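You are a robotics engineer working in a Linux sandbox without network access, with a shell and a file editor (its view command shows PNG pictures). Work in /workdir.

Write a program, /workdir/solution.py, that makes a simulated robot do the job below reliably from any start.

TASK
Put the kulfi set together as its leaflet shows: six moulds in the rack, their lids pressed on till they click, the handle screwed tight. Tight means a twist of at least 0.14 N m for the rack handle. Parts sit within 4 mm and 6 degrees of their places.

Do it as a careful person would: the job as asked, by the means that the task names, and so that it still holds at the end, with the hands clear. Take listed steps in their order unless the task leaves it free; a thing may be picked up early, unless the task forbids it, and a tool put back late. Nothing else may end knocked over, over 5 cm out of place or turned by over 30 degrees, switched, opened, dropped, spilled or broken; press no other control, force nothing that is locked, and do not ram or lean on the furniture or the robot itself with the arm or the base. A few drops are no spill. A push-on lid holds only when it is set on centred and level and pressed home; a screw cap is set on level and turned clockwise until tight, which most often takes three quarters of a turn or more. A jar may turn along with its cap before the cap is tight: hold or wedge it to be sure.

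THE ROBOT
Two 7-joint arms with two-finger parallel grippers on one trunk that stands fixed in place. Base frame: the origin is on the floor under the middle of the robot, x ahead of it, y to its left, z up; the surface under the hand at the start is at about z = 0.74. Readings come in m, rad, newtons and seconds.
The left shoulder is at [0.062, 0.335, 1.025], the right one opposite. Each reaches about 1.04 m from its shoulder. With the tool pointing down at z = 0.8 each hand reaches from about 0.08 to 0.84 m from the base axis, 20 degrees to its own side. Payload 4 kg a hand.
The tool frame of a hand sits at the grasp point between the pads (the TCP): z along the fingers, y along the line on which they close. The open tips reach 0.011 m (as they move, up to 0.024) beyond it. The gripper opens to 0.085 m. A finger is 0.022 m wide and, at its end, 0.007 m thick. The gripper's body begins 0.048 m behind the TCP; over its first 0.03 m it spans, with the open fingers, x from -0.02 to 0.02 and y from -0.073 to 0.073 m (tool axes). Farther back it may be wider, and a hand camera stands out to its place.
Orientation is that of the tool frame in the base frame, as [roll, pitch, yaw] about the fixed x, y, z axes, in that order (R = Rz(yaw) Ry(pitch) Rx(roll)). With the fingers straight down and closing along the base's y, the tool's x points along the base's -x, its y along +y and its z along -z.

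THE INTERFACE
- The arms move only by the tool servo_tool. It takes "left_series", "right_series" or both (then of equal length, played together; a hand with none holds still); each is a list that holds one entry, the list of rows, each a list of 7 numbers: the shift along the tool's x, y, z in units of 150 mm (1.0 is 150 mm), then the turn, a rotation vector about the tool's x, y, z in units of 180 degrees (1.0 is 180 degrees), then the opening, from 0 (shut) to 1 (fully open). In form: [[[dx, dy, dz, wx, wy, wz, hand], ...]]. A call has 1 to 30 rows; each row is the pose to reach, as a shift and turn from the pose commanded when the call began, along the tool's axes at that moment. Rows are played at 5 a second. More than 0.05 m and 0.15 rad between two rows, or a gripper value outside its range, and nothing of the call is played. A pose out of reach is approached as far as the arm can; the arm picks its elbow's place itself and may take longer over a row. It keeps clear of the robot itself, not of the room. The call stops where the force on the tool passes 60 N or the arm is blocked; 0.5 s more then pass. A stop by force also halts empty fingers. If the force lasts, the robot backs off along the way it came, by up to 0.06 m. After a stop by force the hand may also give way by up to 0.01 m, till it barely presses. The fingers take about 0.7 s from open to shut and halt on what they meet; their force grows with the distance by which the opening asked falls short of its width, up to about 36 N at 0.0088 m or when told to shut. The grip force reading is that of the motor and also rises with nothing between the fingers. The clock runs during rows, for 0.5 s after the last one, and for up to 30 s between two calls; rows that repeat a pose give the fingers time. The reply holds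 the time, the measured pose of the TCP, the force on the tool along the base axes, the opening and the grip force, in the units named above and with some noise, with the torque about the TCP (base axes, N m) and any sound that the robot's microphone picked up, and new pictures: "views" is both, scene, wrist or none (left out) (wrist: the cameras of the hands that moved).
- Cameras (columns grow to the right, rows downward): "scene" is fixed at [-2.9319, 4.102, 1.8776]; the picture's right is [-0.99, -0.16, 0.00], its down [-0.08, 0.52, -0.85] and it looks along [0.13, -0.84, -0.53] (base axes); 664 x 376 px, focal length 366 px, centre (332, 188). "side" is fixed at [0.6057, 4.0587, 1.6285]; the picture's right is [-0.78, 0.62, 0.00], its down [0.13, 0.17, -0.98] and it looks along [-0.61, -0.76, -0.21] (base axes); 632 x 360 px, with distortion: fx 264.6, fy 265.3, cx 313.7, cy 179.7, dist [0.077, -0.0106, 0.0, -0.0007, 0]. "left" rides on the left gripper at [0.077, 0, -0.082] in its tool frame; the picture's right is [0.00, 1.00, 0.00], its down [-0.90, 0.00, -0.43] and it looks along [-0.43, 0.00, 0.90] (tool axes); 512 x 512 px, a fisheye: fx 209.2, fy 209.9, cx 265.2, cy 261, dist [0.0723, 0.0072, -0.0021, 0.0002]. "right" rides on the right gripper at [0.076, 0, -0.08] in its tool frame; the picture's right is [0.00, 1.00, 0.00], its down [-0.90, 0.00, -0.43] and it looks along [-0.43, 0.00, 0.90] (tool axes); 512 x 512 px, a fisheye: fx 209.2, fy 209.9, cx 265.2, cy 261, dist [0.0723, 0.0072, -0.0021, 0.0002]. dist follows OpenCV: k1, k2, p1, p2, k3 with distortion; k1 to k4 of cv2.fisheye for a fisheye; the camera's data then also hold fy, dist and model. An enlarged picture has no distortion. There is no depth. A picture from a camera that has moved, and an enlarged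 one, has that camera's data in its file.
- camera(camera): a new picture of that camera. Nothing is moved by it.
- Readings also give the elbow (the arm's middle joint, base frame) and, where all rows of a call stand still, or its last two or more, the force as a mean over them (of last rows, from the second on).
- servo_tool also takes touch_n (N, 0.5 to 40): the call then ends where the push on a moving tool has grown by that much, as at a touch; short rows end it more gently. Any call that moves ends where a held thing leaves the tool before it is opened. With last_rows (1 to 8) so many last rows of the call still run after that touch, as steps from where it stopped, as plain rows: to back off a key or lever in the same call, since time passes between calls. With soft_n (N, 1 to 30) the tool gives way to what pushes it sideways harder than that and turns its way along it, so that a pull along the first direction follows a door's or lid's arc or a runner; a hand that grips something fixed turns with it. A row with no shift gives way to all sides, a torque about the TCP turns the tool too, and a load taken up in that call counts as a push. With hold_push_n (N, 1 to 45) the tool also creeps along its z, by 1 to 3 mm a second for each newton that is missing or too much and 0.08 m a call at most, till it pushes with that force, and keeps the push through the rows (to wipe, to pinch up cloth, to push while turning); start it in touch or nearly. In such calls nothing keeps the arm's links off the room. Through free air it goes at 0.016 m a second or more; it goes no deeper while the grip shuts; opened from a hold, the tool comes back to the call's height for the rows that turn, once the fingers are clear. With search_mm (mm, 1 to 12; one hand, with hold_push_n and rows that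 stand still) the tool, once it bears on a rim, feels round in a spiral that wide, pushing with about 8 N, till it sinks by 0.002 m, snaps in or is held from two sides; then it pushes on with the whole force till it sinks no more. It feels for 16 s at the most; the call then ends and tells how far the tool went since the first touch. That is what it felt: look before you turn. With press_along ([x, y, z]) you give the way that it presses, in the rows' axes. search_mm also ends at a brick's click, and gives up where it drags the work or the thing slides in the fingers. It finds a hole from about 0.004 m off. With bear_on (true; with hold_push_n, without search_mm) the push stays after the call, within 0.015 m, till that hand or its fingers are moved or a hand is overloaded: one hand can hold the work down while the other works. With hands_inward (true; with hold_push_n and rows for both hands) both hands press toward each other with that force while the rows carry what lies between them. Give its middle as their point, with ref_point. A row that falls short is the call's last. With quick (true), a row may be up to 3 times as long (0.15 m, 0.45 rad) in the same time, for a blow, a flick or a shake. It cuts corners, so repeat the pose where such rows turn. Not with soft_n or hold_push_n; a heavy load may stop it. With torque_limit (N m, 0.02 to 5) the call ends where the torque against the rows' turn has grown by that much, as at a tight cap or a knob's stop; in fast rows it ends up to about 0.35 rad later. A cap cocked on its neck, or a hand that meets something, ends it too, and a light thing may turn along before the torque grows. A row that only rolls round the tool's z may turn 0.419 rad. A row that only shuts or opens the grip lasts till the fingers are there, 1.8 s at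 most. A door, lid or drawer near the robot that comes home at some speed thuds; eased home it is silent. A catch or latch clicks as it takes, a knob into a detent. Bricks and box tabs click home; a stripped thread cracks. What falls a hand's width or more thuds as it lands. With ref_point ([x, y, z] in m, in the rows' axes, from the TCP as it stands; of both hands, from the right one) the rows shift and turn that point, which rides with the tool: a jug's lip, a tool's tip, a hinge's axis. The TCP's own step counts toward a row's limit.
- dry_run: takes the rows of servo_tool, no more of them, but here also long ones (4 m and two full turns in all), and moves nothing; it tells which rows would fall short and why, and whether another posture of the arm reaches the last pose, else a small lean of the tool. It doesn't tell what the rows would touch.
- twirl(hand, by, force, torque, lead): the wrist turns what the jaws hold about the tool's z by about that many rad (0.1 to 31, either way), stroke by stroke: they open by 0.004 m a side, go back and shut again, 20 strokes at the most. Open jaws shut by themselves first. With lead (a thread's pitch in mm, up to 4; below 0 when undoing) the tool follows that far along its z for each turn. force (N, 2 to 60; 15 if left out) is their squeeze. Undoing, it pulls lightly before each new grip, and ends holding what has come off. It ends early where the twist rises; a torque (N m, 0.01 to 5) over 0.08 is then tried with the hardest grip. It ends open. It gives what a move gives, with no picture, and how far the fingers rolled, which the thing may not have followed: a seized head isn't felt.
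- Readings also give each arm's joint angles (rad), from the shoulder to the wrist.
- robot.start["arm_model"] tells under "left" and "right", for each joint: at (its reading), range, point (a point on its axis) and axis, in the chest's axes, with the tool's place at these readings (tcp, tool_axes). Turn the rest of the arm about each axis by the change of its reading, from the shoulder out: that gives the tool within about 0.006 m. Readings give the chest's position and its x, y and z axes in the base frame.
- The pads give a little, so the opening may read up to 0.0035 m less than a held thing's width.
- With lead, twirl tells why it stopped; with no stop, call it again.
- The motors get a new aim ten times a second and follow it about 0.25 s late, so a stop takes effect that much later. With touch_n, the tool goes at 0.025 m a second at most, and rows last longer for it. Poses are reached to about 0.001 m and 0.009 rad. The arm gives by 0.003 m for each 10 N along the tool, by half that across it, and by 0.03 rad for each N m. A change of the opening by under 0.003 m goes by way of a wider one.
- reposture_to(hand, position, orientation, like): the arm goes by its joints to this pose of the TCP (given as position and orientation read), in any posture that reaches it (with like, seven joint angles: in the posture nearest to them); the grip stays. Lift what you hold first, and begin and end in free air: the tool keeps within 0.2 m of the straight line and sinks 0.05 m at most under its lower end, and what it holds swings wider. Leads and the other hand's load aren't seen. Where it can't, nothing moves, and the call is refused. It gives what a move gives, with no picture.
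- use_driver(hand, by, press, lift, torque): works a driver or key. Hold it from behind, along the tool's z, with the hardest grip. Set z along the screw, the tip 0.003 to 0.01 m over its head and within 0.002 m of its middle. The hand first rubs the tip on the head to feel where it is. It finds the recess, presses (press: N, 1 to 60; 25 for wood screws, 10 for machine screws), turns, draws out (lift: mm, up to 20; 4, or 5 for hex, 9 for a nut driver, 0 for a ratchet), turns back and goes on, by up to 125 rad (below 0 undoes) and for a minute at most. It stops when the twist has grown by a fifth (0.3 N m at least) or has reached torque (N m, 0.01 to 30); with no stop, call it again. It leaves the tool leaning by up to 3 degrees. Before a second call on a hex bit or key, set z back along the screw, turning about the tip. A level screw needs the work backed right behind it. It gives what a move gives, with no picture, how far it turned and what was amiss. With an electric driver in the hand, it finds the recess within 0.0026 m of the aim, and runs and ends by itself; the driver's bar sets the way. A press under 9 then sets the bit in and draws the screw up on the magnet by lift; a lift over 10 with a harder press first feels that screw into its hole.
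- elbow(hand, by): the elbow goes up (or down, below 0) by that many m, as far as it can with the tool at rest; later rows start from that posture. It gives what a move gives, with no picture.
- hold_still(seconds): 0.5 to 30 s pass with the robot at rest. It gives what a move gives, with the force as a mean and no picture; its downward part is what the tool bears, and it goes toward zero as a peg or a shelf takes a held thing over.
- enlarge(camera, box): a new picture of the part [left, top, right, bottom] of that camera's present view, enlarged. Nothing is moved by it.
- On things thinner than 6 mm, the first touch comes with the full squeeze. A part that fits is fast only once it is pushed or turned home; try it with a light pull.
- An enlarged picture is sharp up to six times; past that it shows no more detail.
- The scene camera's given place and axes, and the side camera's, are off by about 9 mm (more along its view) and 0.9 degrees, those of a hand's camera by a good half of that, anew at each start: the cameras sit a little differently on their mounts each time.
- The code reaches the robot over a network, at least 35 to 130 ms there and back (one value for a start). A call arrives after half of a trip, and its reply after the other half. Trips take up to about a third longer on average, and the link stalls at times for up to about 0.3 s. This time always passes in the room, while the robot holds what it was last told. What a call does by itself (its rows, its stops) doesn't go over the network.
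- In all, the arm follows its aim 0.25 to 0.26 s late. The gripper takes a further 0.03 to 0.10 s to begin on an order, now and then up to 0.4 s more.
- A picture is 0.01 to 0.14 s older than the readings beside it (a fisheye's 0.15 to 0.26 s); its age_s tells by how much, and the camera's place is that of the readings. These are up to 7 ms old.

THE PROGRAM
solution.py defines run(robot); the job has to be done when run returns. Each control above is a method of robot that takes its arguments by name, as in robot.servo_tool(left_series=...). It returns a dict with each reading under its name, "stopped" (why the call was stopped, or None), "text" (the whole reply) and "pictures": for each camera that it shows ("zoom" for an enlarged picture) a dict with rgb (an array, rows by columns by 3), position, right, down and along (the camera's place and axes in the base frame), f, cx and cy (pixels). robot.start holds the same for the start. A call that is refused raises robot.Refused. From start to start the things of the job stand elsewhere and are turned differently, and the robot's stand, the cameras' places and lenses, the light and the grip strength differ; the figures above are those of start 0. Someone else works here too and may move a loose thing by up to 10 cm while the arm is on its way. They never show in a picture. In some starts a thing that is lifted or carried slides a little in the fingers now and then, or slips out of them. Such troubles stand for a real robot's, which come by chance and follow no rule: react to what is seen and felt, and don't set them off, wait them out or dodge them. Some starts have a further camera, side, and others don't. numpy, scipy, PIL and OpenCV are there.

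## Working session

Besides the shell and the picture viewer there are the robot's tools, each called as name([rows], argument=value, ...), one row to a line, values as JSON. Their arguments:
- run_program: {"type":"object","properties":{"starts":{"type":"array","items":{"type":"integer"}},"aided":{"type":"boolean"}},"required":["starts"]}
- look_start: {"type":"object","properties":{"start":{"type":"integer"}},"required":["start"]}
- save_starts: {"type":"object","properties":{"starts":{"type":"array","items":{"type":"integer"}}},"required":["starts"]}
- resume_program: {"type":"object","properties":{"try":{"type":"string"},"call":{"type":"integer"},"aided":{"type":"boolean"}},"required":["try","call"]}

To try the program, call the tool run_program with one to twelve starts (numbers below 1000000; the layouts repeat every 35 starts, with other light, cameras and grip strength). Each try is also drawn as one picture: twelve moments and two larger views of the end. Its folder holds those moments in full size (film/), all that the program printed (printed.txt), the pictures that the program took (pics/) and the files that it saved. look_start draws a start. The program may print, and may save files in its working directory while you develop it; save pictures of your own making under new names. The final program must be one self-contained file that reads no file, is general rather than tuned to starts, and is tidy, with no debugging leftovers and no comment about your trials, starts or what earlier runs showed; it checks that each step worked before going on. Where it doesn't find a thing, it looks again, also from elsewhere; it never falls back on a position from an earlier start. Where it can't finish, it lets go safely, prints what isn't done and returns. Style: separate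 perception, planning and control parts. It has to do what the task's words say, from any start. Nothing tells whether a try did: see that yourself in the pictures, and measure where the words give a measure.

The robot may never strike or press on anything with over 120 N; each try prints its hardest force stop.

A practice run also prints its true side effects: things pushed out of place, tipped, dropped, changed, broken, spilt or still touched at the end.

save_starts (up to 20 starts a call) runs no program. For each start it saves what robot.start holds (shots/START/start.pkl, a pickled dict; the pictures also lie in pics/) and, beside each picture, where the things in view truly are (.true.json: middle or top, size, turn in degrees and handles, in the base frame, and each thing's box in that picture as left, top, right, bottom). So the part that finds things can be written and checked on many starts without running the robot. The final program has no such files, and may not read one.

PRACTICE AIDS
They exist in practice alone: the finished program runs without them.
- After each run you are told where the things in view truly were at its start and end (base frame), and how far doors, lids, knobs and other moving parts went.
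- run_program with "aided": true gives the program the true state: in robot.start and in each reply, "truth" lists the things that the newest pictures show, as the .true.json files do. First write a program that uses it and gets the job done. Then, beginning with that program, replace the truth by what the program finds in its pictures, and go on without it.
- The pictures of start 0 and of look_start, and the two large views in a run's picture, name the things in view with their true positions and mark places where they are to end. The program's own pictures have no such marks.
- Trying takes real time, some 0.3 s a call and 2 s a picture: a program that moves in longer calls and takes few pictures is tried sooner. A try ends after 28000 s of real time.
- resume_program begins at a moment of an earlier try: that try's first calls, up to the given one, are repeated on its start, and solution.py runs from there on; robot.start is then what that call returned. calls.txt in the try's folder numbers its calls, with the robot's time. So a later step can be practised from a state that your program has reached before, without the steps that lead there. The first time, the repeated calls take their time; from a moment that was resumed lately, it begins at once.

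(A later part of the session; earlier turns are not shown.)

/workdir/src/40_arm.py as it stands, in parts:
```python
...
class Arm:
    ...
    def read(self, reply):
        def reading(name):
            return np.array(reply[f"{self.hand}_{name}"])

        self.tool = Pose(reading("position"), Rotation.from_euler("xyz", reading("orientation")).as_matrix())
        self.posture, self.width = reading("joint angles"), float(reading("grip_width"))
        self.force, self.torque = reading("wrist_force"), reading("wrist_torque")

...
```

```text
right picks pink lid at [ 0.437 -0.159  0.747] slant 0 tilt 0.0 cost 0.98
   part 0.87 [ 0.6 -1.3  0. ]
   load 0.92 [-0.6  0.2  0.8] [0.6 0.1 0. ]
   rack 0.8 [ 0.1 -0.9  0. ] 0.6
   seat mould 5 0.69 [ 0.6 -0.8 -0.1]
   load 0.89 [ 0.2 -0.3 -0.3] [0.2 0.  0. ]
   press True [ 0.9 -0.   0.1] [-0.8 -0.2  4.6]
   seat lid 5 0.79 [ 0.9 -0.3  0.2]
right picks pink lid at [ 0.782 -0.25   0.747] slant 10 tilt 0.0 cost 1.94
   part 0.59 [1.2 1.1 0. ]
   load 0.88 [-1.1  0.3  0.4] [ 0.8 -0.1  0.1]
   rack 0.83 [-0.7  1.7  0. ] 0.1
   seat mould 2 0.71 [ 0.5 -0.7  0. ]
   load 0.88 [ 0.2 -0.2 -0.4] [0.2 0.2 0. ]
   press True [ 0.3  0.1 -0. ] [-1.4 -1.8  9.6]
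   seat lid 2 0.81 [ 0.6 -0.2 -0.5]
right picks handle at [ 0.797 -0.186  0.783] slant 10 tilt 0.0 cost 0.71
   part 0.84 [ 2.6 -0.5  0. ]
   load 0.76 [-0.3  0.3  0.5] [-0.2  0.6 -0. ]
   rack 0.87 [ 0.3 -1.2  0. ] 0.6
   load 0.8 [ 0.1 -0.1  0.1] [-0.1 -0.1 -0. ]
   stud [-1.1  0.   0.2] [0.4 1.1 0.7]
   seat handle None 0.87 [-0.8 -0.3 -0.2]
   rack 0.85 [-0.1 -0.3  0. ] 1.1
   hold left [ 0.4 -0.4 -0.9] [-2.   1.1 11.5] [-0.2579 -0.8823 -0.3937] [ 0.1  1.6 -1.   0.4 -0.2  1.3  1.8]
   stroke (0, array([-0.2588,  0.9659,  0.    ]), np.float64(3.0000000000000004)) [ 0.2  0.7 -0.   1.1  0.   1.4  0. ]
   rack 0.7 [0.1 0.3 0. ] 0.2
   turn 1.29 1.29 left 2.92 3 twist -0.057 [0.5 0.3 0.2]
   turn 1.33 1.33 left 2.88 2 twist 0.057 [ 0.6 -0.1  0.7]
   turn 1.37 1.37 left 2.84 1 twist 0.09 [-2.1 -2.3 -0.1]
   turn 1.41 1.41 left 2.8 0 twist 0.113 [-3.1 -0.7  0. ]
   turn 1.45 1.45 left 2.76 0 twist 0.123 [-1.8  1.5  0.5]
   turn 1.49 1.49 left 2.72 0 twist 0.13 [ 1.3 -0.7 -1. ]
   turn 1.53 1.53 left 2.68 0 twist 0.133 [-1.8  1.4 -0.1]
   turn 1.57 1.57 left 2.64 0 twist 0.193 [0.9 0.2 0.7]
   turn 1.61 1.61 left 2.6 0 twist 0.163 [-1.7  1.3  0.4]
   turn 1.65 1.65 left 2.56 0 twist 0.153 [ 0.8 -0.6  0.1]
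   turn 1.69 1.69 left 2.52 0 twist 0.203 [-3.   2.3  2.9]
   turn 1.73 1.73 left 2.48 0 twist 0.166 [-2.2  2.1  0.2]
   turn 1.77 1.77 left 2.44 0 twist 0.273 [-2.   0.1  0.1]
Done; the handle was tightened with 0.27 N m.
real 1781 s, cpu 166 s

start 119: the program ran to its end; ended at 1230 s after 653 calls; force stops 0; side effects: none; picture: runs/022_start119/film.png
truly, at the start (base frame, m): kulfi rack middle [0.652, -0.109, 0.773], turned 179.0 degrees; kulfi mould middle [0.521, 0.043, 0.752], turned 179.0 degrees; kulfi mould middle [0.418, -0.269, 0.752], turned -55.0 degrees; kulfi mould middle [0.62, 0.064, 0.752], turned 165.0 degrees; kulfi mould middle [0.573, -0.279, 0.752], turned -2.0 degrees; kulfi mould middle [0.695, 0.049, 0.752], turned 145.0 degrees; kulfi mould middle [0.659, -0.333, 0.752], turned -32.0 degrees; green mould lid middle [0.357, 0.005, 0.747], turned -141.0 degrees; yellow mould lid middle [0.728, -0.289, 0.747], turned -179.0 degrees; pink mould lid middle [0.409, -0.145, 0.747], turned 43.0 degrees; green mould lid middle [0.381, -0.398, 0.747], turned -140.0 degrees; yellow mould lid middle [0.803, -0.175, 0.747], turned 70.0 degrees; pink mould lid middle [0.497, -0.441, 0.747], turned -57.0 degrees; rack handle middle [0.836, -0.335, 0.783], turned 17.0 degrees
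truly, at the end (base frame, m): kulfi rack middle [0.654, -0.109, 0.773], turned 178.0 degrees; kulfi mould middle [0.713, -0.112, 0.787], turned 41.0 degrees; kulfi mould middle [0.624, -0.158, 0.787], turned -2.0 degrees; kulfi mould middle [0.683, -0.161, 0.787], turned 13.0 degrees; kulfi mould middle [0.627, -0.059, 0.787], turned -31.0 degrees; kulfi mould middle [0.686, -0.06, 0.787], turned -79.0 degrees; kulfi mould middle [0.596, -0.107, 0.787], turned -14.0 degrees; green mould lid middle [0.683, -0.161, 0.829], turned -127.0 degrees; yellow mould lid middle [0.713, -0.112, 0.829], turned -120.0 degrees; pink mould lid middle [0.686, -0.06, 0.829], turned -61.0 degrees; green mould lid middle [0.627, -0.059, 0.829], turned -97.0 degrees; yellow mould lid middle [0.596, -0.107, 0.829], turned 128.0 degrees; pink mould lid middle [0.624, -0.158, 0.829], turned 2.0 degrees; rack handle middle [0.654, -0.109, 0.837], turned 61.0 degrees; pan support middle [0.595, 0.38, 0.766], turned -90.0 degrees
 0.81 [-0.4  1.1 -0.2]
   load 0.87 [-0.1 -0.1 -3.4] [0.  0.2 0. ]
   press True [ 0.2  0.1 -0.1] [-1.  -0.4  5.7]
   seat lid 5 0.86 [0.6 0.5 0.8]
right picks pink lid at [ 0.498 -0.44   0.747] slant -15 tilt 0.0 cost 2.46
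   part 0.84 [-1.7 -1.4  0. ]
   load 0.79 [ 0.2  0.3 -0.5] [-0.2 -0.   0. ]
   rack 0.77 [-1.   0.3  0. ] 0.2
   seat mould 2 0.78 [ 0.9  0.8 -0.1]
   load 0.91 [-0.2 -0.1 -0.1] [-0.2  0.3  0. ]
   press True [ 0.7 -0.1  0.6] [-0.2 -0.1  6.7]
   seat lid 2 0.82 [1.1 0.1 0.3]
right picks handle at [ 0.839 -0.334  0.783] slant 20 tilt 0.0 cost 0.87
   part 0.92 [-2.2 -1.3  0. ]
   load 0.87 [ 0.1  0.6 -0.1] [-0.2 -0.6 -0.1]
   rack 0.82 [ 0.8 -0.1  0. ] 0.7
   load 0.82 [-0.2 -0.3  0. ] [-0.1  0.  -0. ]
   stud [-0.2 -0.1  0.1] [-0.2  0.3 -0.3]
   seat handle None 0.8 [-0.  -0.  -0.3]
   rack 0.76 [0.2 0.3 0. ] 0.8
   hold left [-0.6  0.7 -0.5] [-0.4  0.9  2.2] [-0.0038 -0.9152 -0.403 ] [-0.4  1.5 -1.2  1.2  0.   0.7  1.7]
Looking again, since the left hand doesn't bear on the rack.
   rack quality 0.15 0.45
   rack 0.22 [-1.9 -1.   0. ] 1.2
Looking again, since the rack is no longer where it was.
   rack quality 0.28 0.83
   rack 0.87 [-2.4 -0.4  0. ] 0.4
   hole 0 0.37 0.92 'lid';   hole 1 0.26 0.93 'lid';   hole 2 0.27 0.86 'lid';   hole 3 0.36 0.9 'lid';   hole 4 0.3 0.89 'lid';   hole 5 0.33 0.92 'lid';   handle 0.85 True
   survey -0.49199999999999977 [ 0.6536 -0.1089  0.74  ] [] 156
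   rack 0.78 [ 0.6 -0.2  0. ] 0.4
   hold right [-0.7 -0.2 -1. ] [-4.3 -0.2 13.4] [ 0.7946 -0.462  -0.3938] [ 1.   1.1  0.1  1.7  1.4  1.1 -2.7]
   stroke (32, array([-0.2588,  0.9659,  0.    ]), np.float64(1.9999999999999998)) [ 0.5  1.2 -1.4  0.9  1.7  1.7 -1.6]
   rack 0.85 [-0.2  0.2  0. ] 0.5
   turn 1.29 1.29 left 2.92 3 twist -0.085 [ 0.7 -0.2  0. ]
   turn 1.33 1.32 left 2.88 2 twist 0.087 [0.2 0.2 1. ]
   turn 1.37 1.37 left 2.84 1 twist 0.089 [ 0.7 -0.4 -0.4]
   turn 1.41 1.41 left 2.8 0 twist 0.111 [ 0.  -2.6  0.2]
   turn 1.45 1.45 left 2.76 0 twist 0.156 [0.1 0.1 0.7]
   turn 1.49 1.49 left 2.72 0 twist 0.099 [ 2.6 -3.3  0.5]
   turn 1.53 1.53 left 2.68 0 twist 0.14 [ 0.2 -2.1  0.6]
   turn 1.57 1.57 left 2.64 0 twist 0.184 [ 0.2 -2.9  0.8]
   turn 1.61 1.61 left 2.6 0 twist 0.202 [-1.6 -1.8  1.8]
   turn 1.65 1.65 left 2.56 0 twist 0.178 [-0.2 -3.2  2.6]
   turn 1.69 1.68 left 2.52 0 twist 0.178 [ 0.4 -1.2  2.4]
   turn 1.73 1.73 left 2.48 0 twist 0.298 [ 0.  -0.9  2.3]
Done; the handle was tightened with 0.30 N m.
real 1827 s, cpu 167 s

start 121: the program ran to its end; ended at 1244 s after 614 calls; force stops 0; side effects: none; picture: runs/022_start121/film.png
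truly, at the start (base frame, m): kulfi rack middle [0.579, -0.229, 0.773], turned -73.0 degrees; kulfi mould middle [0.426, -0.124, 0.752], turned 164.0 degrees; kulfi mould middle [0.466, -0.406, 0.752], turned -20.0 degrees; kulfi mould middle [0.517, -0.043, 0.752], turned 136.0 degrees; kulfi mould middle [0.592, -0.436, 0.752], turned 6.0 degrees; kulfi mould middle [0.614, -0.036, 0.752], turned 175.0 degrees; kulfi mould middle [0.765, -0.33, 0.752], turned -41.0 degrees; green mould lid middle [0.431, 0.021, 0.747], turned -138.0 degrees; yellow mould lid middle [0.475, -0.54, 0.747], turned -36.0 degrees; pink mould lid middle [0.739, -0.2, 0.747], turned -102.0 degrees; green mould lid middle [0.854, -0.432, 0.747], turned -110.0 degrees; yellow mould lid middle [0.713, -0.012, 0.747], turned 122.0 degrees; pink mould lid middle [0.786, -0.479, 0.747], turned -92.0 degrees; rack handle middle [0.797, -0.036, 0.783], turned 111.0 degrees; pan support middle [0.595, 0.28, 0.766], turned -90.0 degrees
truly, at the end (base frame, m): kulfi rack middle [0.579, -0.228, 0.773], turned -76.0 degrees; kulfi mould middle [0.633, -0.242, 0.787], turned -74.0 degrees; kulfi mould middle [0.564, -0.171, 0.787], turned -62.0 degrees; kulfi mould middle [0.538, -0.269, 0.787], turned -16.0 degrees; kulfi mould middle [0.524, -0.212, 0.787], turned 0.0 degrees; kulfi mould middle [0.594, -0.282, 0.787], turned 60.0 degrees; kulfi mould middle [0.621, -0.188, 0.787], turned -59.0 degrees; green mould lid middle [0.594, -0.282, 0.829], turned 147.0 degrees; yellow mould lid middle [0.524, -0.212, 0.829], turned -36.0 degrees; pink mould lid middle [0.621, -0.188, 0.829], turned -147.0 degrees; green mould lid middle [0.564, -0.171, 0.829], turned -80.0 degrees; yellow mould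 lid middle [0.633, -0.242, 0.829], turned 152.0 degrees; pink mould lid middle [0.538, -0.269, 0.829], turned -91.0 degrees; rack handle middle [0.579, -0.228, 0.837], turned 130.0 degrees; pan support middle [0.595, 0.28, 0.766], turned -90.0 degrees
e [ 0.1  1.1 -0.2] [-0.3 -1.2  9.1]
   seat lid 4 0.89 [-1.6  1.1 -0.5]
right picks yellow lid at [ 0.476 -0.539  0.747] slant -15 tilt 0.0 cost 2.53
   part 0.85 [-1.1 -0.7  0. ]
   load 0.81 [ 1.  -0.5 -1. ] [-0.7  0.   0.2]
   rack 0.71 [0.2 0.4 0. ] 0.1
   seat mould 1 0.79 [1.  0.  0.3]
   load 0.93 [-0.3  0.3 -0.1] [ 0.2  0.2 -0. ]
   press True [ 0.  -0.1  0.6] [-2.1 -0.2 10.3]
   seat lid 1 0.85 [ 0.8 -0.6  0.4]
right picks pink lid at [ 0.739 -0.199  0.747] slant 0 tilt 0.0 cost 0.82
   part 0.79 [ 0.4 -0.3  0. ]
   load 0.83 [ 0.4 -0.5  0.1] [ 0.7 -0.3  0. ]
   rack 0.74 [ 0.1 -0.3  0. ] 0.0
   seat mould 5 0.8 [ 1.4 -0.9 -0.1]
   load 0.9 [ 0.1  0.1 -0.2] [ 0.3 -0.1  0. ]
   press True [ 1.2 -0.4  0.4] [-1.1  0.   2.8]
   seat lid 5 0.85 [ 0.7 -0.4  0.3]
right picks pink lid at [ 0.786 -0.478  0.747] slant 10 tilt 0.0 cost 1.57
   part 0.77 [-0.6 -0.5  0. ]
   load 0.93 [-1.7 -0.4  3.7] [0.5 0.1 0.1]
   rack 0.88 [-0.4  0.2  0. ] 0.1
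   seat mould 2 0.81 [ 1.6 -0.7 -0.1]
   load 0.9 [ 0.3 -0.2  0.4] [ 0.2 -0.1  0. ]
   press True [ 2.  -0.1 -0.2] [-1.9 -0.1  9.4]
   seat lid 2 0.9 [ 1.5 -0.5  0.2]
right picks handle at [ 0.798 -0.035  0.783] slant 20 tilt 0.0 cost 0.79
   part 0.83 [-0.5 -0.4  0. ]
   load 0.72 [ 0.2 -0.7  2.3] [-0.7 -0.1 -0.2]
   load 0.83 [ 2.2 -0.7 -0.1] [ 0.2 -0.2  0.1]
   rack 0.86 [ 0.4 -0.2  0. ] 0.2
   load 0.9 [-0.7  0.3 -0.1] [-0.1 -0.  -0. ]
   stud [-0.7 -0.3  0.9] [-1.5  0.3 -1.2]
   seat handle None 0.84 [-0.1  0.   0.1]
   rack 0.81 [-0.3 -0.4  0. ] 0.5
   hold left [-1.1  0.1 -0.9] [-1.7  2.3 12.9] [-0.1995 -0.8952 -0.3984] [-0.1  1.6 -1.2  1.   0.   0.8  1.7]
   stroke (0, array([-0.2588,  0.9659,  0.    ]), np.float64(3.0000000000000004)) [ 0.2  0.6  0.   1.3 -0.   1.3  0.1]
   rack 0.77 [-0.2 -0.3  0. ] 0.1
   turn 1.58 1.58 left 2.63 3 twist -0.072 [ 0.5 -0.9  0.4]
   turn 1.62 1.61 left 2.59 2 twist 0.108 [-0.8 -2.4  0.3]
   turn 1.66 1.66 left 2.55 1 twist 0.131 [-4.7 -1.9 -0.5]
   turn 1.7 1.7 left 2.51 0 twist 0.122 [-2.5 -3.3  1.9]
   turn 1.74 1.74 left 2.47 0 twist 0.165 [-4.4 -3.6 -0.2]
   turn 1.78 1.78 left 2.43 0 twist 0.189 [-3.9 -3.8  2.5]
   turn 1.82 1.82 left 2.39 0 twist 0.199 [-3.2 -4.4  1.8]
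   turn 1.86 1.85 left 2.35 0 twist 0.193 [-2.6 -2.8  2.2]
   turn 1.9 1.91 left 2.31 0 twist 0.187 [-3.3 -4.3  2.1]
   turn 1.94 1.93 left 2.27 0 twist 0.207 [-1.6 -4.1  1.7]
   turn 1.98 1.97 left 2.23 0 twist 0.296 [-3.4 -1.8  1.8]
Done; the handle was tightened with 0.30 N m.
real 1995 s, cpu 252 s

start 122: the program ran to its end; ended at 1343 s after 659 calls; force stops 0; side effects: none; picture: runs/022_start122/film.png
truly, at the start (base frame, m): kulfi rack middle [0.628, -0.121, 0.773], turned -84.0 degrees; kulfi mould middle [0.527, 0.051, 0.752], turned 149.0 degrees; kulfi mould middle [0.53, -0.35, 0.752], turned -46.0 degrees; kulfi mould middle [0.604, 0.091, 0.752], turned 139.0 degrees; kulfi mould middle [0.612, -0.279, 0.752], turned -25.0 degrees; kulfi mould middle [0.772, -0.073, 0.752], turned 161.0 degrees; kulfi mould middle [0.717, -0.287, 0.752], turned -15.0 degrees; green mould lid middle [0.422, 0.081, 0.747], turned 33.0 degrees; yellow mould lid middle [0.623, -0.442, 0.747], turned -142.0 degrees; pink mould lid middle [0.652, 0.213, 0.747], turned 101.0 degrees; green mould lid middle [0.449, -0.287, 0.747], turned -159.0 degrees; yellow mould lid middle [0.73, 0.135, 0.747], turned 57.0 degrees; pink mould lid middle [0.338, -0.3, 0.747], turned 77.0 degrees; rack handle middle [0.776, -0.187, 0.783], turned -26.0 degrees; crown cover middle [0.715, 0.255, 0.747], turned -90.0 degrees; pan support middle [0.595, 0.38, 0.766], turned -90.0 degrees
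truly, at the end (base frame, m): kulfi rack middle [0.655, -0.031, 0.773], turned -85.0 degrees; kulfi mould middle [0.662, -0.088, 0.787], turned 34.0 degrees; kulfi mould middle [0.651, 0.027, 0.787], turned -10.0 degrees; kulfi mould middle [0.709, -0.055, 0.787], turned 53.0 degrees; kulfi mould middle [0.607, -0.065, 0.787], turned -56.0 degrees; kulfi mould middle [0.601, -0.007, 0.787], turned -53.0 degrees; kulfi mould middle [0.703, 0.002, 0.787], turned -23.0 degrees; green mould lid middle [0.662, -0.088, 0.829], turned -22.0 degrees; yellow mould lid middle [0.601, -0.007, 0.829], turned -2.0 degrees; pink mould lid middle [0.703, 0.002, 0.829], turned 1.0 degrees; green mould lid middle [0.651, 0.027, 0.829], turned -88.0 degrees; yellow mould lid middle [0.709, -0.055, 0.829], turned 3.0 degrees; pink mould lid middle [0.607, -0.065, 0.829], turned 178.0 degrees; rack handle middle [0.655, -0.031, 0.837], turned 9.0 degrees; pan support middle [0.595, 0.38, 0.766], turned -90.0 degrees
0.442  0.747] slant 28 tilt 0.0 cost 2.9
   part 0.9 [1.4 0.1 0. ]
   load 0.95 [ 0.2 -0.7  0.4] [-0.  -0.3 -0. ]
   rack 0.86 [-0.5 -0.4  0. ] 0.3
   seat mould 1 0.97 [-1.4 -0.1 -0.3]
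   load 0.84 [0.  0.2 0.3] [ 0.3 -0.2  0.1]
   press True [0.5 0.2 0.7] [-0.3  1.2  3.9]
   seat lid 1 0.92 [-1.3 -0.8 -0.6]
left picks pink lid at [0.651 0.212 0.747] slant 10 tilt 0.0 cost 1.4
   part 0.71 [0.4 0.8 0. ]
   load 0.85 [ 0.1 -0.9  1.2] [ 0.9 -0.3  0.2]
   rack 0.76 [0.7 0.3 0. ] 1.0
   seat mould 5 0.79 [-0.5 -0.9  0. ]
   load 0.93 [0.2 0.5 0.3] [ 0.2 -0.1  0. ]
   press True [ 1.9 -0.4  0.3] [-1.7 -0.1  5.2]
   seat lid 5 0.88 [ 1.2 -0.9  0.4]
right picks pink lid at [ 0.337 -0.3    0.747] slant 10 tilt 0.0 cost 2.28
   part 0.82 [ 0.6 -0.7  0. ]
   load 0.9 [ 0.3 -0.5  1. ] [ 0.6 -0.5  0.1]
   rack 0.91 [ 0.2 -0.4  0. ] 0.9
   seat mould 2 0.77 [ 0.2 -0.5 -0. ]
   load 0.89 [ 0.1 -0.1  0. ] [ 0.5 -0.3  0.1]
   press True [ 0.6 -0.2  0.1] [-0.5  0.1  5.3]
   seat lid 2 0.92 [-0.1 -0.3  0.2]
right picks handle at [ 0.775 -0.188  0.783] slant 10 tilt 0.0 cost 0.61
   part 0.8 [1.1 0.9 0. ]
   load 0.85 [ 0.4 -0.2 -0.9] [-0.   0.1 -0. ]
   rack 0.79 [-0.2  0.4  0. ] 1.0
   load 0.85 [-0.1 -0.4 -0.5] [0.1 0.  0. ]
   stud [-0.6 -0.2  0.7] [-0.1 -0.3  0.4]
   seat handle None 0.87 [-0.6 -0.4  0.3]
   rack 0.79 [-0.6 -0.5  0. ] 1.3
   hold left [-0.9 -0.  -0.8] [-1.8  0.4 11.9] [-0.2263 -0.8901 -0.3955] [-0.2  1.6 -1.   0.6 -0.2  1.4  1.9]
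   stroke (0, array([-0.5  ,  0.866,  0.   ]), np.float64(3.0000000000000004)) [ 0.5  1.  -0.   0.4  0.   1.7  0.1]
   rack 0.76 [ 0.8 -0.6  0. ] 1.6
   turn 1.24 1.24 left 2.97 3 twist -0.092 [ 1.9  0.9 -0.1]
   turn 1.28 1.27 left 2.93 2 twist 0.068 [2.6 2.  1. ]
   turn 1.32 1.32 left 2.89 1 twist 0.063 [ 1.2  2.4 -0.1]
   turn 1.37 1.37 left 2.84 3 twist -0.093 [ 1.7  0.  -0.2]
   turn 1.41 1.41 left 2.8 2 twist 0.107 [-3.1  1.5  0.5]
   turn 1.45 1.46 left 2.76 1 twist 0.124 [-3.3  1.  -0.5]
   turn 1.49 1.49 left 2.72 0 twist 0.149 [-0.5  2.7 -0.9]
   turn 1.53 1.54 left 2.68 0 twist 0.175 [ 0.3  3.1 -0.7]
   turn 1.57 1.58 left 2.64 0 twist 0.202 [ 0.4  3.  -0.5]
   turn 1.61 1.61 left 2.6 0 twist 0.196 [ 1.2  3.2 -1. ]
   turn 1.65 1.65 left 2.56 0 twist 0.204 [ 0.1  2.3 -0.1]
   turn 1.69 1.7 left 2.52 0 twist 0.069 [-0.2  1.1  0.2]
   turn 1.71 1.71 left 2.51 3 twist -0.098 [ 1.8  0.1 -0.1]
   turn 1.75 1.73 left 2.47 2 twist 0.239 [-2.1 -0.9  0.4]
Done; the handle was tightened with 0.24 N m.
real 1939 s, cpu 236 s

start 123: the program ran to its end; ended at 1194 s after 578 calls; force stops 0; side effects: none; picture: runs/022_start123/film.png
truly, at the start (base frame, m): kulfi rack middle [0.494, -0.125, 0.773], turned 165.0 degrees; kulfi mould middle [0.527, 0.079, 0.752], turned 173.0 degrees; kulfi mould middle [0.527, -0.293, 0.752], turned -28.0 degrees; kulfi mould middle [0.617, 0.079, 0.752], turned 158.0 degrees; kulfi mould middle [0.601, -0.341, 0.752], turned -19.0 degrees; kulfi mould middle [0.701, -0.048, 0.752], turned 125.0 degrees; kulfi mould middle [0.789, -0.213, 0.752], turned -12.0 degrees; green mould lid middle [0.387, 0.035, 0.747], turned 85.0 degrees; yellow mould lid middle [0.663, -0.195, 0.747], turned 144.0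 degrees; pink mould lid middle [0.734, 0.143, 0.747], turned 41.0 degrees; green mould lid middle [0.405, -0.327, 0.747], turned 164.0 degrees; yellow mould lid middle [0.787, 0.015, 0.747], turned -168.0 degrees; pink mould lid middle [0.72, -0.354, 0.747], turned -102.0 degrees; rack handle middle [0.782, -0.085, 0.783], turned -165.0 degrees; crown cover middle [0.715, 0.255, 0.747], turned -90.0 degrees; pan support middle [0.595, 0.38, 0.766], turned -90.0 degrees
truly, at the end (base frame, m): kulfi rack middle [0.494, -0.126, 0.773], turned 165.0 degrees; kulfi mould middle [0.534, -0.086, 0.787], turned -90.0 degrees; kulfi mould middle [0.454, -0.167, 0.787], turned 137.0 degrees; kulfi mould middle [0.548, -0.141, 0.787], turned -88.0 degrees; kulfi mould middle [0.437, -0.111, 0.787], turned -29.0 degrees; kulfi mould middle [0.478, -0.071, 0.787], turned -75.0 degrees; kulfi mould middle [0.508, -0.182, 0.787], turned 138.0 degrees; green mould lid middle [0.508, -0.182, 0.829], turned 118.0 degrees; yellow mould lid middle [0.548, -0.141, 0.829], turned -170.0 degrees; pink mould lid middle [0.534, -0.086, 0.829], turned 43.0 degrees; green mould lid middle [0.478, -0.071, 0.829], turned -121.0 degrees; yellow mould lid middle [0.437, -0.111, 0.829], turned 118.0 degrees; pink mould lid middle [0.454, -0.167, 0.829], turned -116.0 degrees; rack handle middle [0.494, -0.126, 0.837], turned -131.0 degrees; pan support middle [0.595, 0.38, 0.766], turned -90.0 degrees
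1.2 -0.2  0. ]
   rack 0.81 [-0.6 -0.9  0. ] 0.1
   seat mould 4 0.7 [-1.5 -0.1 -0.1]
   load 0.91 [-0.2  0.3 -0.4] [-0.  -0.2  0. ]
   press True [-0.5 -0.9  0.2] [-0.3 -0.8  9.1]
   seat lid 4 0.86 [-1.8  0.5 -0. ]
left picks yellow lid at [0.787 0.015 0.747] slant 20 tilt 0.0 cost 2.23
   part 0.85 [ 0.2 -0.4  0. ]
   load 0.87 [-1.7  0.2 -0.8] [0.1 0.  0. ]
   rack 0.89 [-0.2  0.7  0. ] 0.4
   seat mould 1 0.93 [-1.1 -0.1 -0.1]
   load 0.89 [-0.7 -0.2  0.7] [-0.   0.2 -0. ]
   press True [ 0.8 -0.5 -0.3] [-1.   0.4  8.3]
   seat lid 1 0.94 [-0.7 -0.5 -0.1]
left picks pink lid at [0.736 0.143 0.747] slant 0 tilt 0.0 cost 0.79
   part 0.86 [-1.3 -0.4  0. ]
   load 0.93 [ 0.3 -0.1  2.9] [0.6 0.  0. ]
   rack 0.75 [ 0.5 -0.4  0. ] 0.2
   seat mould 5 0.85 [-1.1  0.5 -0.2]
   load 0.91 [0.2 0.2 0.3] [ 0.1 -0.1  0. ]
   press True [-0.2 -1.1  0.2] [0.5 0.  8.4]
   seat lid 5 0.85 [-1.  -0.5  0.4]
right picks pink lid at [ 0.721 -0.353  0.747] slant 0 tilt 0.0 cost 1.48
   part 0.84 [-1.1 -0.1  0. ]
   load 0.89 [ 0.9 -0.3 -0.5] [ 0.9 -0.2  0. ]
   rack 0.88 [-0.5  0.8  0. ] 0.3
   seat mould 2 0.8 [ 1.3  0.5 -0.1]
   load 0.92 [0.  0.1 0. ] [ 0.1 -0.2  0. ]
   press True [1.5 0.2 0.1] [-1.3 -0.6  8.1]
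   seat lid 2 0.87 [1.3 0.5 0. ]
right picks handle at [ 0.783 -0.084  0.783] slant 10 tilt 0.0 cost 0.75
   part 0.82 [-0.5 -0.8  0. ]
   load 0.82 [-0.2  0.1 -0.6] [-0.2 -0.4 -0. ]
   rack 0.92 [ 0.4 -0.4  0. ] 0.1
   load 0.69 [-0.1 -0.   0. ] [-0. -0. -0.]
   stud [-1.1  0.2  0.2] [ 0.6 -0.3  0.8]
   seat handle None 0.89 [-1.5  0.4 -0.1]
   rack 0.85 [-0.2  0.   0. ] 0.5
   hold left [-1.8 -0.8 -0.8] [-1.5  2.8 10.6] [-0.2343 -0.8896 -0.392 ] [-0.4  1.6 -1.3  1.5  0.4  0.7  1.5]
   stroke (0, array([-0.5  ,  0.866,  0.   ]), np.float64(3.0000000000000004)) [ 0.4  0.4 -0.   1.5  0.   1.2  0.1]
   rack 0.85 [-0.2 -0.3  0. ] 0.3
   turn 1.31 1.31 left 2.9 3 twist -0.07 [0.4 1.  0. ]
   turn 1.35 1.34 left 2.86 2 twist 0.105 [-1.8  0.7  2.9]
   turn 1.39 1.39 left 2.82 1 twist 0.121 [-1.6  1.1  2.4]
   turn 1.43 1.43 left 2.78 0 twist 0.094 [-1.   2.4 -0.4]
   turn 1.47 1.47 left 2.74 0 twist 0.146 [0.8 3.6 0.4]
   turn 1.51 1.51 left 2.7 0 twist 0.146 [1.  4.3 0.1]
   turn 1.55 1.54 left 2.66 0 twist 0.156 [0.  3.8 2.2]
   turn 1.59 1.59 left 2.62 0 twist 0.196 [ 0.7  3.1 -0.2]
   turn 1.63 1.63 left 2.58 0 twist 0.223 [0.7 4.1 0.9]
   turn 1.67 1.68 left 2.54 0 twist 0.234 [-0.4  2.2  3.6]
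Done; the handle was tightened with 0.23 N m.
real 1807 s, cpu 162 s
```

```bash
cd /workdir && cp -r src src_022 && for d in runs/022_*; do echo "== $d"; grep -n -B2 -E "Looking again|didn't go|further|refused|put down" $d/printed.txt | grep -v "hole 0\|rack quality\|^--" | cut -c1-130; done; cat dev/h3.txt
```

```text
== runs/022_start105
3-   mount left [ 0.8216  4.1979 10.0454 -3.045  -3.1335  8.7843] [ 0.6459 -0.1314  0.74  ] 0.7832265080501684
5:   further {}
103-   search [-1.4  6.5 -0.8] [-2.1 -0.1  1.6]
104-   seat handle None 0.31 [-0.1  1.  -0.3]
105:Looking again, since no handle is to be seen in its place.
== runs/022_start108
== runs/022_start110
42-   part 0.65 [-0.3 -0.8  0. ]
43-   load 0.92 [-0.1 -0.3  0.6] [-0.   0.  -0.2]
44:   put down at [ 0.454 -0.027  0.773] 6.54
== runs/022_start111
3-   mount left [-0.0324 -1.7493  0.2426 -5.0652  3.0081  2.7527] [ 0.4987 -0.1815  0.74  ] 0.8184890906596902
5:   further {}
37-   part 0.56 [ 2.  -1.5  0. ]
38-   load 0.83 [-1.2 -0.2  0.7] [-0.  -0.1  0.7]
39:   put down at [0.435 0.032 0.773] 6.67
48-   part 0.68 [2.6 0.6 0. ]
49-   load 0.8 [-1.  -1.   0.7] [0.2 0.7 0.9]
50:   put down at [0.414 0.022 0.773] 6.56
56-   load 0.79 [ 3.4 -0.   2.6] [-3.7 -0.1 -3.9]
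57-   in [-0.6  0.5  7.6] [-0.1 -0.1  0. ]
58:The mould didn't go into its place.
== runs/022_start112
4-   mount left [-2.0613  1.0112  0.8494  0.432  -5.1093  7.886 ] [ 0.6499 -0.1432  0.74  ] 0.8508429929458058
6:   further {}
48-   part 0.77 [-3.5  1.4  0. ]
49-   load 0.85 [ 0.5 -0.8  0.4] [-0.1 -0.2  0.3]
50:   put down at [0.421 0.037 0.771] 6.42
91-right picks pink lid at [ 0.766 -0.4    0.747] slant 10 tilt 0.0 cost 1.06
92-   part 0.8 [ 1.  -0.8  0. ]
93:Looking again, since the right fingers shut to 0.000 m, which doesn't fit the pink lid.
114-right picks handle at [ 0.439 -0.18   0.783] slant 0 tilt 0.0 cost 0.69
115-   part 0.73 [-3.1  0.8  0. ]
116:Looking again, since the handle slipped out of the right hand.
118-   rack 0.84 [-0.4  0.1  0. ] 0.2
120:   further {}
123-   part 0.57 [-0.8  3.6  0. ]
124-   load 0.93 [-0.2 -1.6  0.4] [-0.5  1.   1.3]
125:   put down at [ 0.457 -0.074  0.772] 6.77
== runs/022_start114
43-   part 0.51 [ 0.3 -1.   0. ]
44-   load 0.82 [-0.1 -0.4  0.4] [-0.1  0.1 -0.3]
45:   put down at [0.432 0.002 0.774] 7.26
== runs/022_start117
42-   part 0.68 [-0.  -0.2  0. ]
43-   load 0.83 [ 1.2  0.4 -1.2] [ 0.1  0.  -0.3]
44:   put down at [ 0.498 -0.062  0.77 ] 6.3
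== runs/022_start118
43-   part 0.77 [ 0.4 -0.8  0. ]
44-   load 0.81 [-0.7  0.3  0.1] [-0.1 -0.   0.5]
45:   put down at [0.35  0.04  0.772] 6.47
85-right picks pink lid at [ 0.44  -0.135  0.747] slant 0 tilt 0.0 cost 0.75
86-   part 0.76 [4.6 1.8 0. ]
87:Looking again, since the pink lid slipped out of the right hand.
== runs/022_start119
38-   load 0.55 [ 2.7 -0.9 -4.1] [0.6 1.4 2.1]
39-   in [ 1.1  0.1 10.7] [ 0.   0.2 -0.3]
40:The mould didn't go into its place.
107-   rack 0.76 [0.2 0.3 0. ] 0.8
108-   hold left [-0.6  0.7 -0.5] [-0.4  0.9  2.2] [-0.0038 -0.9152 -0.403 ] [-0.4  1.5 -1.2  1.2  0.   0.7  1.7]
109:Looking again, since the left hand doesn't bear on the rack.
111-   rack 0.22 [-1.9 -1.   0. ] 1.2
112:Looking again, since the rack is no longer where it was.
== runs/022_start121
3-   mount left [  2.5914   4.6267 -11.5616  -1.241    3.6915  -3.3595] [ 0.5794 -0.2286  0.74  ] 0.8525079148555184
5:   further {}
43-right picks mould at [ 0.584 -0.44   0.752] slant -72 tilt 10.0 cost 3.47
44-   part 0.36 [ 3.9 -2.3  0. ]
45:Looking again, since the mould is no longer where it was.
50-left picks mould at [ 0.557 -0.181  0.79 ] slant -56 tilt 0.0 cost 3.67
51-   part 0.18 [5.  1.7 0. ]
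52:Looking again, since the mould is no longer where it was.
== runs/022_start122
2-   mount right [-3.6122  2.5199  4.8769  0.7119  1.7806  8.3799] [ 0.6275 -0.1212  0.74  ] 0.8805372886152326
3-   mount left [   5.0162   -3.2172   -4.8928   -7.363    39.989  -226.8158] [ 0.6232 -0.128   0.74  ] 0.04701278418126634
4:Looking again, since the left camera's views of the rack don't agree.
48-right pushes mould at [ 0.772 -0.073  0.752] [0.0188 0.0982 0.    ] [ 0.2886 -0.0539 -0.9559]
49-   pushed [18.4 98.6 -0.4] [ 0.2 -0.4  0.5]
50:Looking again, since the mould had to be pushed into the open.
71-   part 0.88 [-0.4  0.1  0. ]
72-   load 0.93 [ 1.  -0.5 -1.9] [ 2.1 -0.2  0. ]
73:Looking again, since the green lid slipped out of the right hand.
== runs/022_start123
3-   mount left [ 5.1674 -0.1033  1.3029  2.0665 -3.1891  4.0021] [ 0.494  -0.1258  0.74  ] 0.8793872400829481
5:   further {}
45-   part 0.63 [ 6.4 -0.5  0. ]
46-   load 0.9 [-1.4 -0.7 -0. ] [-0.   0.1 -0.4]
47:   put down at [ 0.574 -0.332  0.772] 6.69
016_start1 [0.64, 0.67, 0.73] | in [(0.58, 'yellow lid', [0.76, 0.28])] | out [(0.6, 'mould', [0.91, 0.42])]
016_start19 [0.74, 0.77, 0.78] | in [(0.44, 'mould', [0.3, 0.1])] | out [(0.51, 'mould', [0.89, 0.37])]
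016_start4 [0.64, 0.67, 0.68] | in [(0.36, 'mould', [0.71, 0.25])] | out [(0.57, 'yellow lid', [0.75, 0.33])]
016_start7 [0.67, 0.69, 0.7] | in [(0.43, 'mould', [0.78, -0.25])] | out [(0.64, 'mould', [1.05, -0.48])]
017_start11 [0.0, 0.71, 0.72] | in [(0.44, 'mould', [0.72, -0.02])] | out [(0.43, 'mould', [0.66, 0.38])]
017_start15 [0.68, 0.7, 0.7] | in [(0.41, 'mould', [0.73, -0.02])] | out [(0.42, 'mould', [0.53, 0.44])]
017_start2 [0.7, 0.7, 0.76] | in [(0.29, 'mould', [0.71, 0.25])] | out [(0.54, 'yellow lid', [0.76, 0.33])]
017_start8 [0.69, 0.69, 0.72] | in [(0.51, 'mould', [0.51, -0.37])] | out [(0.62, 'mould', [0.92, 0.43])]
018_start37 [0.0, 0.68, 0.71] | in [(0.49, 'mould', [0.6, -0.37])] | out [(0.58, 'yellow lid', [0.76, 0.33])]
018_start40 [0.63, 0.71, 0.72] | in [(0.59, 'yellow lid', [0.76, 0.28])] | out [(0.59, 'mould', [0.92, 0.43])]
018_start41 [0.63, 0.67, 0.69] | in [(0.54, 'yellow lid', [0.76, 0.27])] | out [(0.58, 'mould', [0.95, 0.4])]
018_start44 [0.0, 0.65, 0.7] | in [(0.48, 'yellow lid', [0.75, 0.28])] | out [(0.59, 'mould', [0.91, 0.42])]
020_start38 [0.53, 0.62, 0.65] | in [(0.45, 'mould', [0.2, -0.21])] | out [(0.44, 'mould', [0.66, 0.41])]
020_start43 [0.0, 0.0, 0.53] | in [(0.48, 'mould', [0.51, -0.37])] | out [(0.56, 'mould', [0.92, 0.43])]
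020_start46 [0.0, 0.0, 0.0] | in [(0.39, 'mould', [0.8, 0.0])] | out [(0.37, 'mould', [0.66, 0.38])]
020_start48 [0.65, 0.66, 0.7] | in [(0.83, 'handle', [0.8, -0.19])] | out [(0.58, 'mould', [1.06, 0.43])]
021_start70 [0.63, 0.65, 0.67] | in [(0.46, 'mould', [0.23, -0.28])] | out [(0.42, 'mould', [0.96, -0.37])]
021_start75 [0.0, 0.59, 0.69] | in [(0.61, 'yellow lid', [0.75, 0.28])] | out [(0.6, 'mould', [0.92, 0.43])]
021_start76 [0.54, 0.57, 0.64] | in [(0.44, 'yellow lid', [0.76, 0.27])] | out [(0.58, 'mould', [0.91, 0.41])]
021_start79 [0.66, 0.68, 0.68] | in [(0.57, 'yellow lid', [0.76, 0.28])] | out [(0.58, 'mould', [0.91, 0.42])]
021_start82 [0.68, 0.69, 0.69] | in [(0.41, 'mould', [0.72, 0.15])] | out [(0.54, 'mould', [1.01, 0.36])]
021_start84 [0.57, 0.67, 0.74] | in [(0.47, 'mould', [0.2, -0.35])] | out [(0.4, 'mould', [0.7, 0.4])]
021_start86 [0.0, 0.0, 0.75] | in [(0.52, 'mould', [0.75, -0.37])] | out [(0.6, 'mould', [0.94, 0.38])]
021_start87 [0.62, 0.7, 0.73] | in [(0.8, 'handle', [0.78, -0.19])] | out [(0.48, 'mould', [0.53, 0.44])]
```

View /workdir/runs/022_start112/film.png

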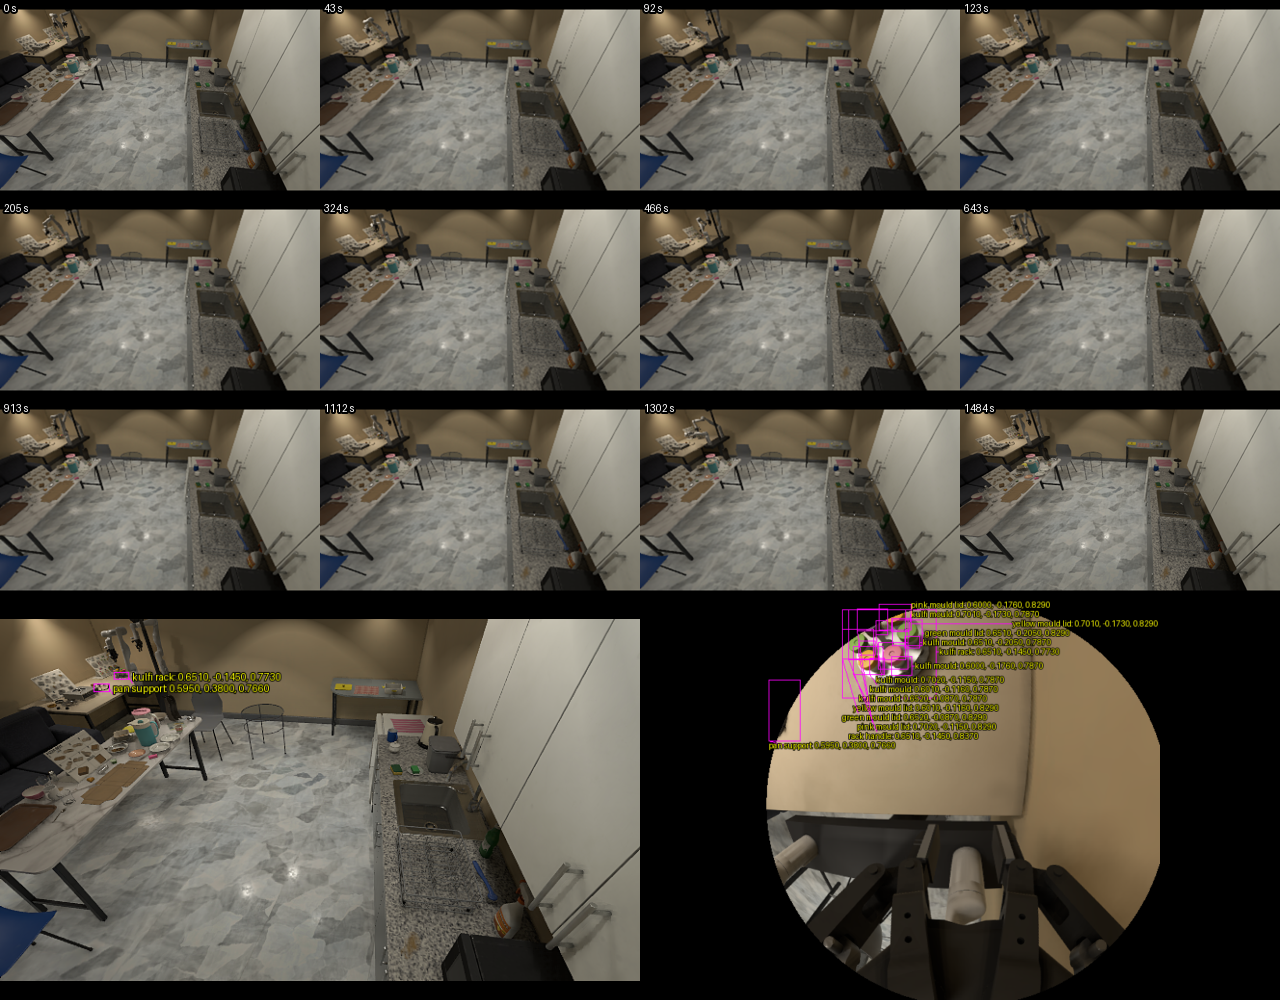

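```bash
cd /workdir && cat > dev/h4.py <<'E'
import pickle,glob,numpy as np,sys
np.set_printoptions(precision=3,suppress=True,linewidth=170)
for f in sorted(glob.glob('runs/01[2-7]*/printed.txt')+glob.glob('runs/02[2-9]*/printed.txt')):
    T=open(f).read()
    if 'slipped' not in T or 'CHAOS' in T: continue
    L=[l[:3] for l in pickle.load(open(f.replace('printed.txt','log.pkl'),'rb'))]
    print(f,[l for l in T.splitlines() if 'slipped' in l])
    for i,(n,a,r) in enumerate(L):
        if isinstance(r,dict) and r.get('stopped') and 'touch' not in str(r['stopped']) and 'torque' not in str(r['stopped']) and 'push' not in str(r['stopped']):
            h='right' if 'right' in str(a)[:60] else 'left'
            for n2,a2,r2 in L[max(0,i-8):i+1]:
                if isinstance(r2,dict) and h+'_position' in r2 and n2 not in('enlarge','camera'): print('   ',n2,round(r2['t'],1),np.array(r2[h+'_position']),r2[h+'_grip_width'],str(r2.get('stopped'))[:80],r2.get('heard'))
E
python dev/h4.py 2>&1 | head -70; sed -n 73,79p runs/022_start122/printed.txt | cut -c1-400
```

```text
runs/016_start7/printed.txt ['Looking again, since the handle slipped out of the right hand.']
    hold_still 216.9 [ 0.643 -0.075  0.951] 0.0337 None None
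    servo_tool 219.1 [ 0.643 -0.074  0.948] 0.0337 None None
    servo_tool 222.2 [ 0.641 -0.076  0.894] 0.0337 None None
    servo_tool 225.1 [ 0.646 -0.077  0.842] 0.0337 None None
    servo_tool 227.6 [ 0.645 -0.076  0.827] 0.0337 stopped in row 9 (right hand): the force on the tool changed by as much as was a None
    hold_still 268.5 [ 0.695 -0.179  0.946] 0.0336 None None
    servo_tool 270.5 [ 0.695 -0.178  0.945] 0.0336 None None
    servo_tool 273.5 [ 0.692 -0.178  0.891] 0.0336 None None
    servo_tool 276.4 [ 0.694 -0.178  0.841] 0.0336 None None
    servo_tool 279.4 [ 0.693 -0.179  0.827] 0.0336 stopped in row 10 (right hand): the force on the tool changed by as much as was  None
    hold_still 374.3 [ 0.591 -0.164  0.943] 0.0335 None None
    servo_tool 376.7 [ 0.591 -0.163  0.942] 0.0335 None None
    servo_tool 379.7 [ 0.592 -0.166  0.888] 0.0335 None None
    servo_tool 382.5 [ 0.591 -0.163  0.838] 0.0335 None None
    servo_tool 385.3 [ 0.592 -0.163  0.823] 0.0335 stopped in row 10 (right hand): the force on the tool changed by as much as was  None
    hold_still 426.8 [ 0.585 -0.111  0.942] 0.0342 None None
    servo_tool 429.2 [ 0.585 -0.11   0.941] 0.0342 None None
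    servo_tool 432.2 [ 0.585 -0.113  0.886] 0.0342 None None
    servo_tool 435.0 [ 0.581 -0.112  0.836] 0.0342 None None
    servo_tool 437.7 [ 0.583 -0.108  0.822] 0.0336 stopped in row 10 (left hand): the force on the tool changed by as much as was a None
    reposture_to 777.9 [ 0.654 -0.144  0.988] 0.032 None None
    hold_still 779.1 [ 0.654 -0.144  0.989] 0.032 None None
    servo_tool 784.5 [ 0.65  -0.143  0.911] 0.032 None None
    servo_tool 785.9 [ 0.652 -0.143  0.896] 0.032 None None
    servo_tool 787.4 [ 0.653 -0.143  0.892] 0.032 stopped in row 4 (right hand): the force on the tool changed by as much as was a None
runs/022_start112/printed.txt ['Looking again, since the handle slipped out of the right hand.']
    hold_still 274.6 [ 0.699 -0.101  0.947] 0.0335 None None
    servo_tool 276.5 [ 0.698 -0.101  0.944] 0.0335 None None
    servo_tool 279.4 [ 0.699 -0.101  0.891] 0.0335 None None
    servo_tool 282.2 [ 0.699 -0.101  0.841] 0.0335 None None
    servo_tool 284.9 [ 0.7   -0.1    0.826] 0.0335 stopped in row 10 (left hand): the force on the tool changed by as much as was a None
    hold_still 325.3 [ 0.642 -0.075  0.945] 0.0336 None None
    servo_tool 327.2 [ 0.642 -0.075  0.943] 0.0336 None None
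    servo_tool 330.1 [ 0.643 -0.073  0.89 ] 0.0336 None None
    servo_tool 332.9 [ 0.644 -0.074  0.838] 0.0336 None None
    servo_tool 335.4 [ 0.644 -0.074  0.826] 0.0336 stopped in row 9 (right hand): the force on the tool changed by as much as was a None
    hold_still 371.4 [ 0.645 -0.191  0.945] 0.0335 None None
    servo_tool 373.4 [ 0.645 -0.19   0.943] 0.0335 None None
    servo_tool 376.3 [ 0.645 -0.193  0.889] 0.0335 None None
    servo_tool 379.1 [ 0.646 -0.191  0.839] 0.0335 None None
    servo_tool 381.4 [ 0.646 -0.191  0.825] 0.0335 stopped in row 9 (right hand): the force on the tool changed by as much as was a None
    hold_still 414.1 [ 0.595 -0.105  0.943] 0.0337 None None
    servo_tool 416.4 [ 0.595 -0.105  0.942] 0.0337 None None
    servo_tool 419.3 [ 0.592 -0.105  0.89 ] 0.0337 None None
    servo_tool 422.1 [ 0.592 -0.105  0.837] 0.0337 None None
    servo_tool 424.7 [ 0.592 -0.105  0.824] 0.0337 stopped in row 9 (right hand): the force on the tool changed by as much as was a None
    servo_tool 508.6 [0.777 0.032 0.884] 0.0336 None None
    reposture_to 510.9 [ 0.758 -0.025  0.926] 0.0336 None None
    reposture_to 512.9 [0.449 0.014 0.892] 0.0336 None None
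    hold_still 513.9 [0.449 0.014 0.892] 0.0336 None None
    servo_tool 519.2 [0.42  0.038 0.79 ] 0.0336 None None
    servo_tool 522.5 [0.42  0.037 0.768] 0.0336 stopped in row 14 (right hand): the force on the tool changed by as much as was  None
    reposture_to 577.2 [ 0.706 -0.189  0.95 ] 0.0344 None None
    hold_still 578.3 [ 0.706 -0.189  0.95 ] 0.0344 None None
    servo_tool 581.8 [ 0.704 -0.19   0.895] 0.0344 None None
    servo_tool 584.6 [ 0.704 -0.189  0.843] 0.0344 None None
    servo_tool 587.4 [ 0.705 -0.19   0.83 ] 0.0344 stopped in row 9 (right hand): the force on the tool changed by as much as was a None
    hold_still 908.1 [ 0.439 -0.18   0.907] 0.0515 None None
    servo_tool 911.1 [ 0.435 -0.179  0.862] 0.0515 None None
    servo_tool 913.3 [ 0.437 -0.179  0.826] 0.0515 None None
    servo_tool 914.6 [ 0.437 -0.179  0.827] 0.032 None None
    servo_tool 915.8 [ 0.437 -0.179  0.862] 0.0205 None None
    servo_tool 916.8 [ 0.438 -0.179  0.881] 0.0 stopped in row 3 (right hand): the held thing left the tool; the commanded pose  None
    servo_tool 1074.0 [ 0.468 -0.174  0.886] 0.0316 None None
    reposture_to 1079.7 [ 0.546 -0.201  0.936] 0.0316 None None
    reposture_to 1084.2 [ 0.463 -0.105  0.891] 0.0316 None None
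    hold_still 1085.3 [ 0.463 -0.105  0.891] 0.0316 None None
    servo_tool 1090.3 [ 0.457 -0.075  0.792] 0.0316 None None
    servo_tool 1093.6 [ 0.456 -0.073  0.769] 0.0316 stopped in row 14 (right hand): the force on the tool changed by as much as was  None
Looking again, since the green lid slipped out of the right hand.
   rack quality 0.32 0.8
   rack 0.85 [-0.6  0.4  0. ] 0.3
   hole 0 0.84 0.28 'mould';   hole 1 0.86 0.21 'mould';   hole 2 0.79 0.39 'mould';   hole 3 0.33 0.9 'lid';   hole 4 0.82 0.23 'mould';   hole 5 0.89 0.27 'mould';   handle 0.07 False
   survey -0.48999999999999977 [ 0.6557 -0.0287  0.74  ] [('handle', [0.775, -0.188, 0.783]), ('pink lid', [0.337, -0.3, 0.747]), ('pink lid', [0.651, 0.212, 0.747]), ('yellow lid', [0.622, -0.442, 0.747]), ('yellow lid', [0.731, 0.134, 0.747]), ('green lid', [0.56, -0.188, 0.747])] 138
left picks green lid at [ 0.56  -0.188  0.747] slant 10 tilt 0.0 cost 1.32
   part 0.9 [0.1 0.1 0. ]
```

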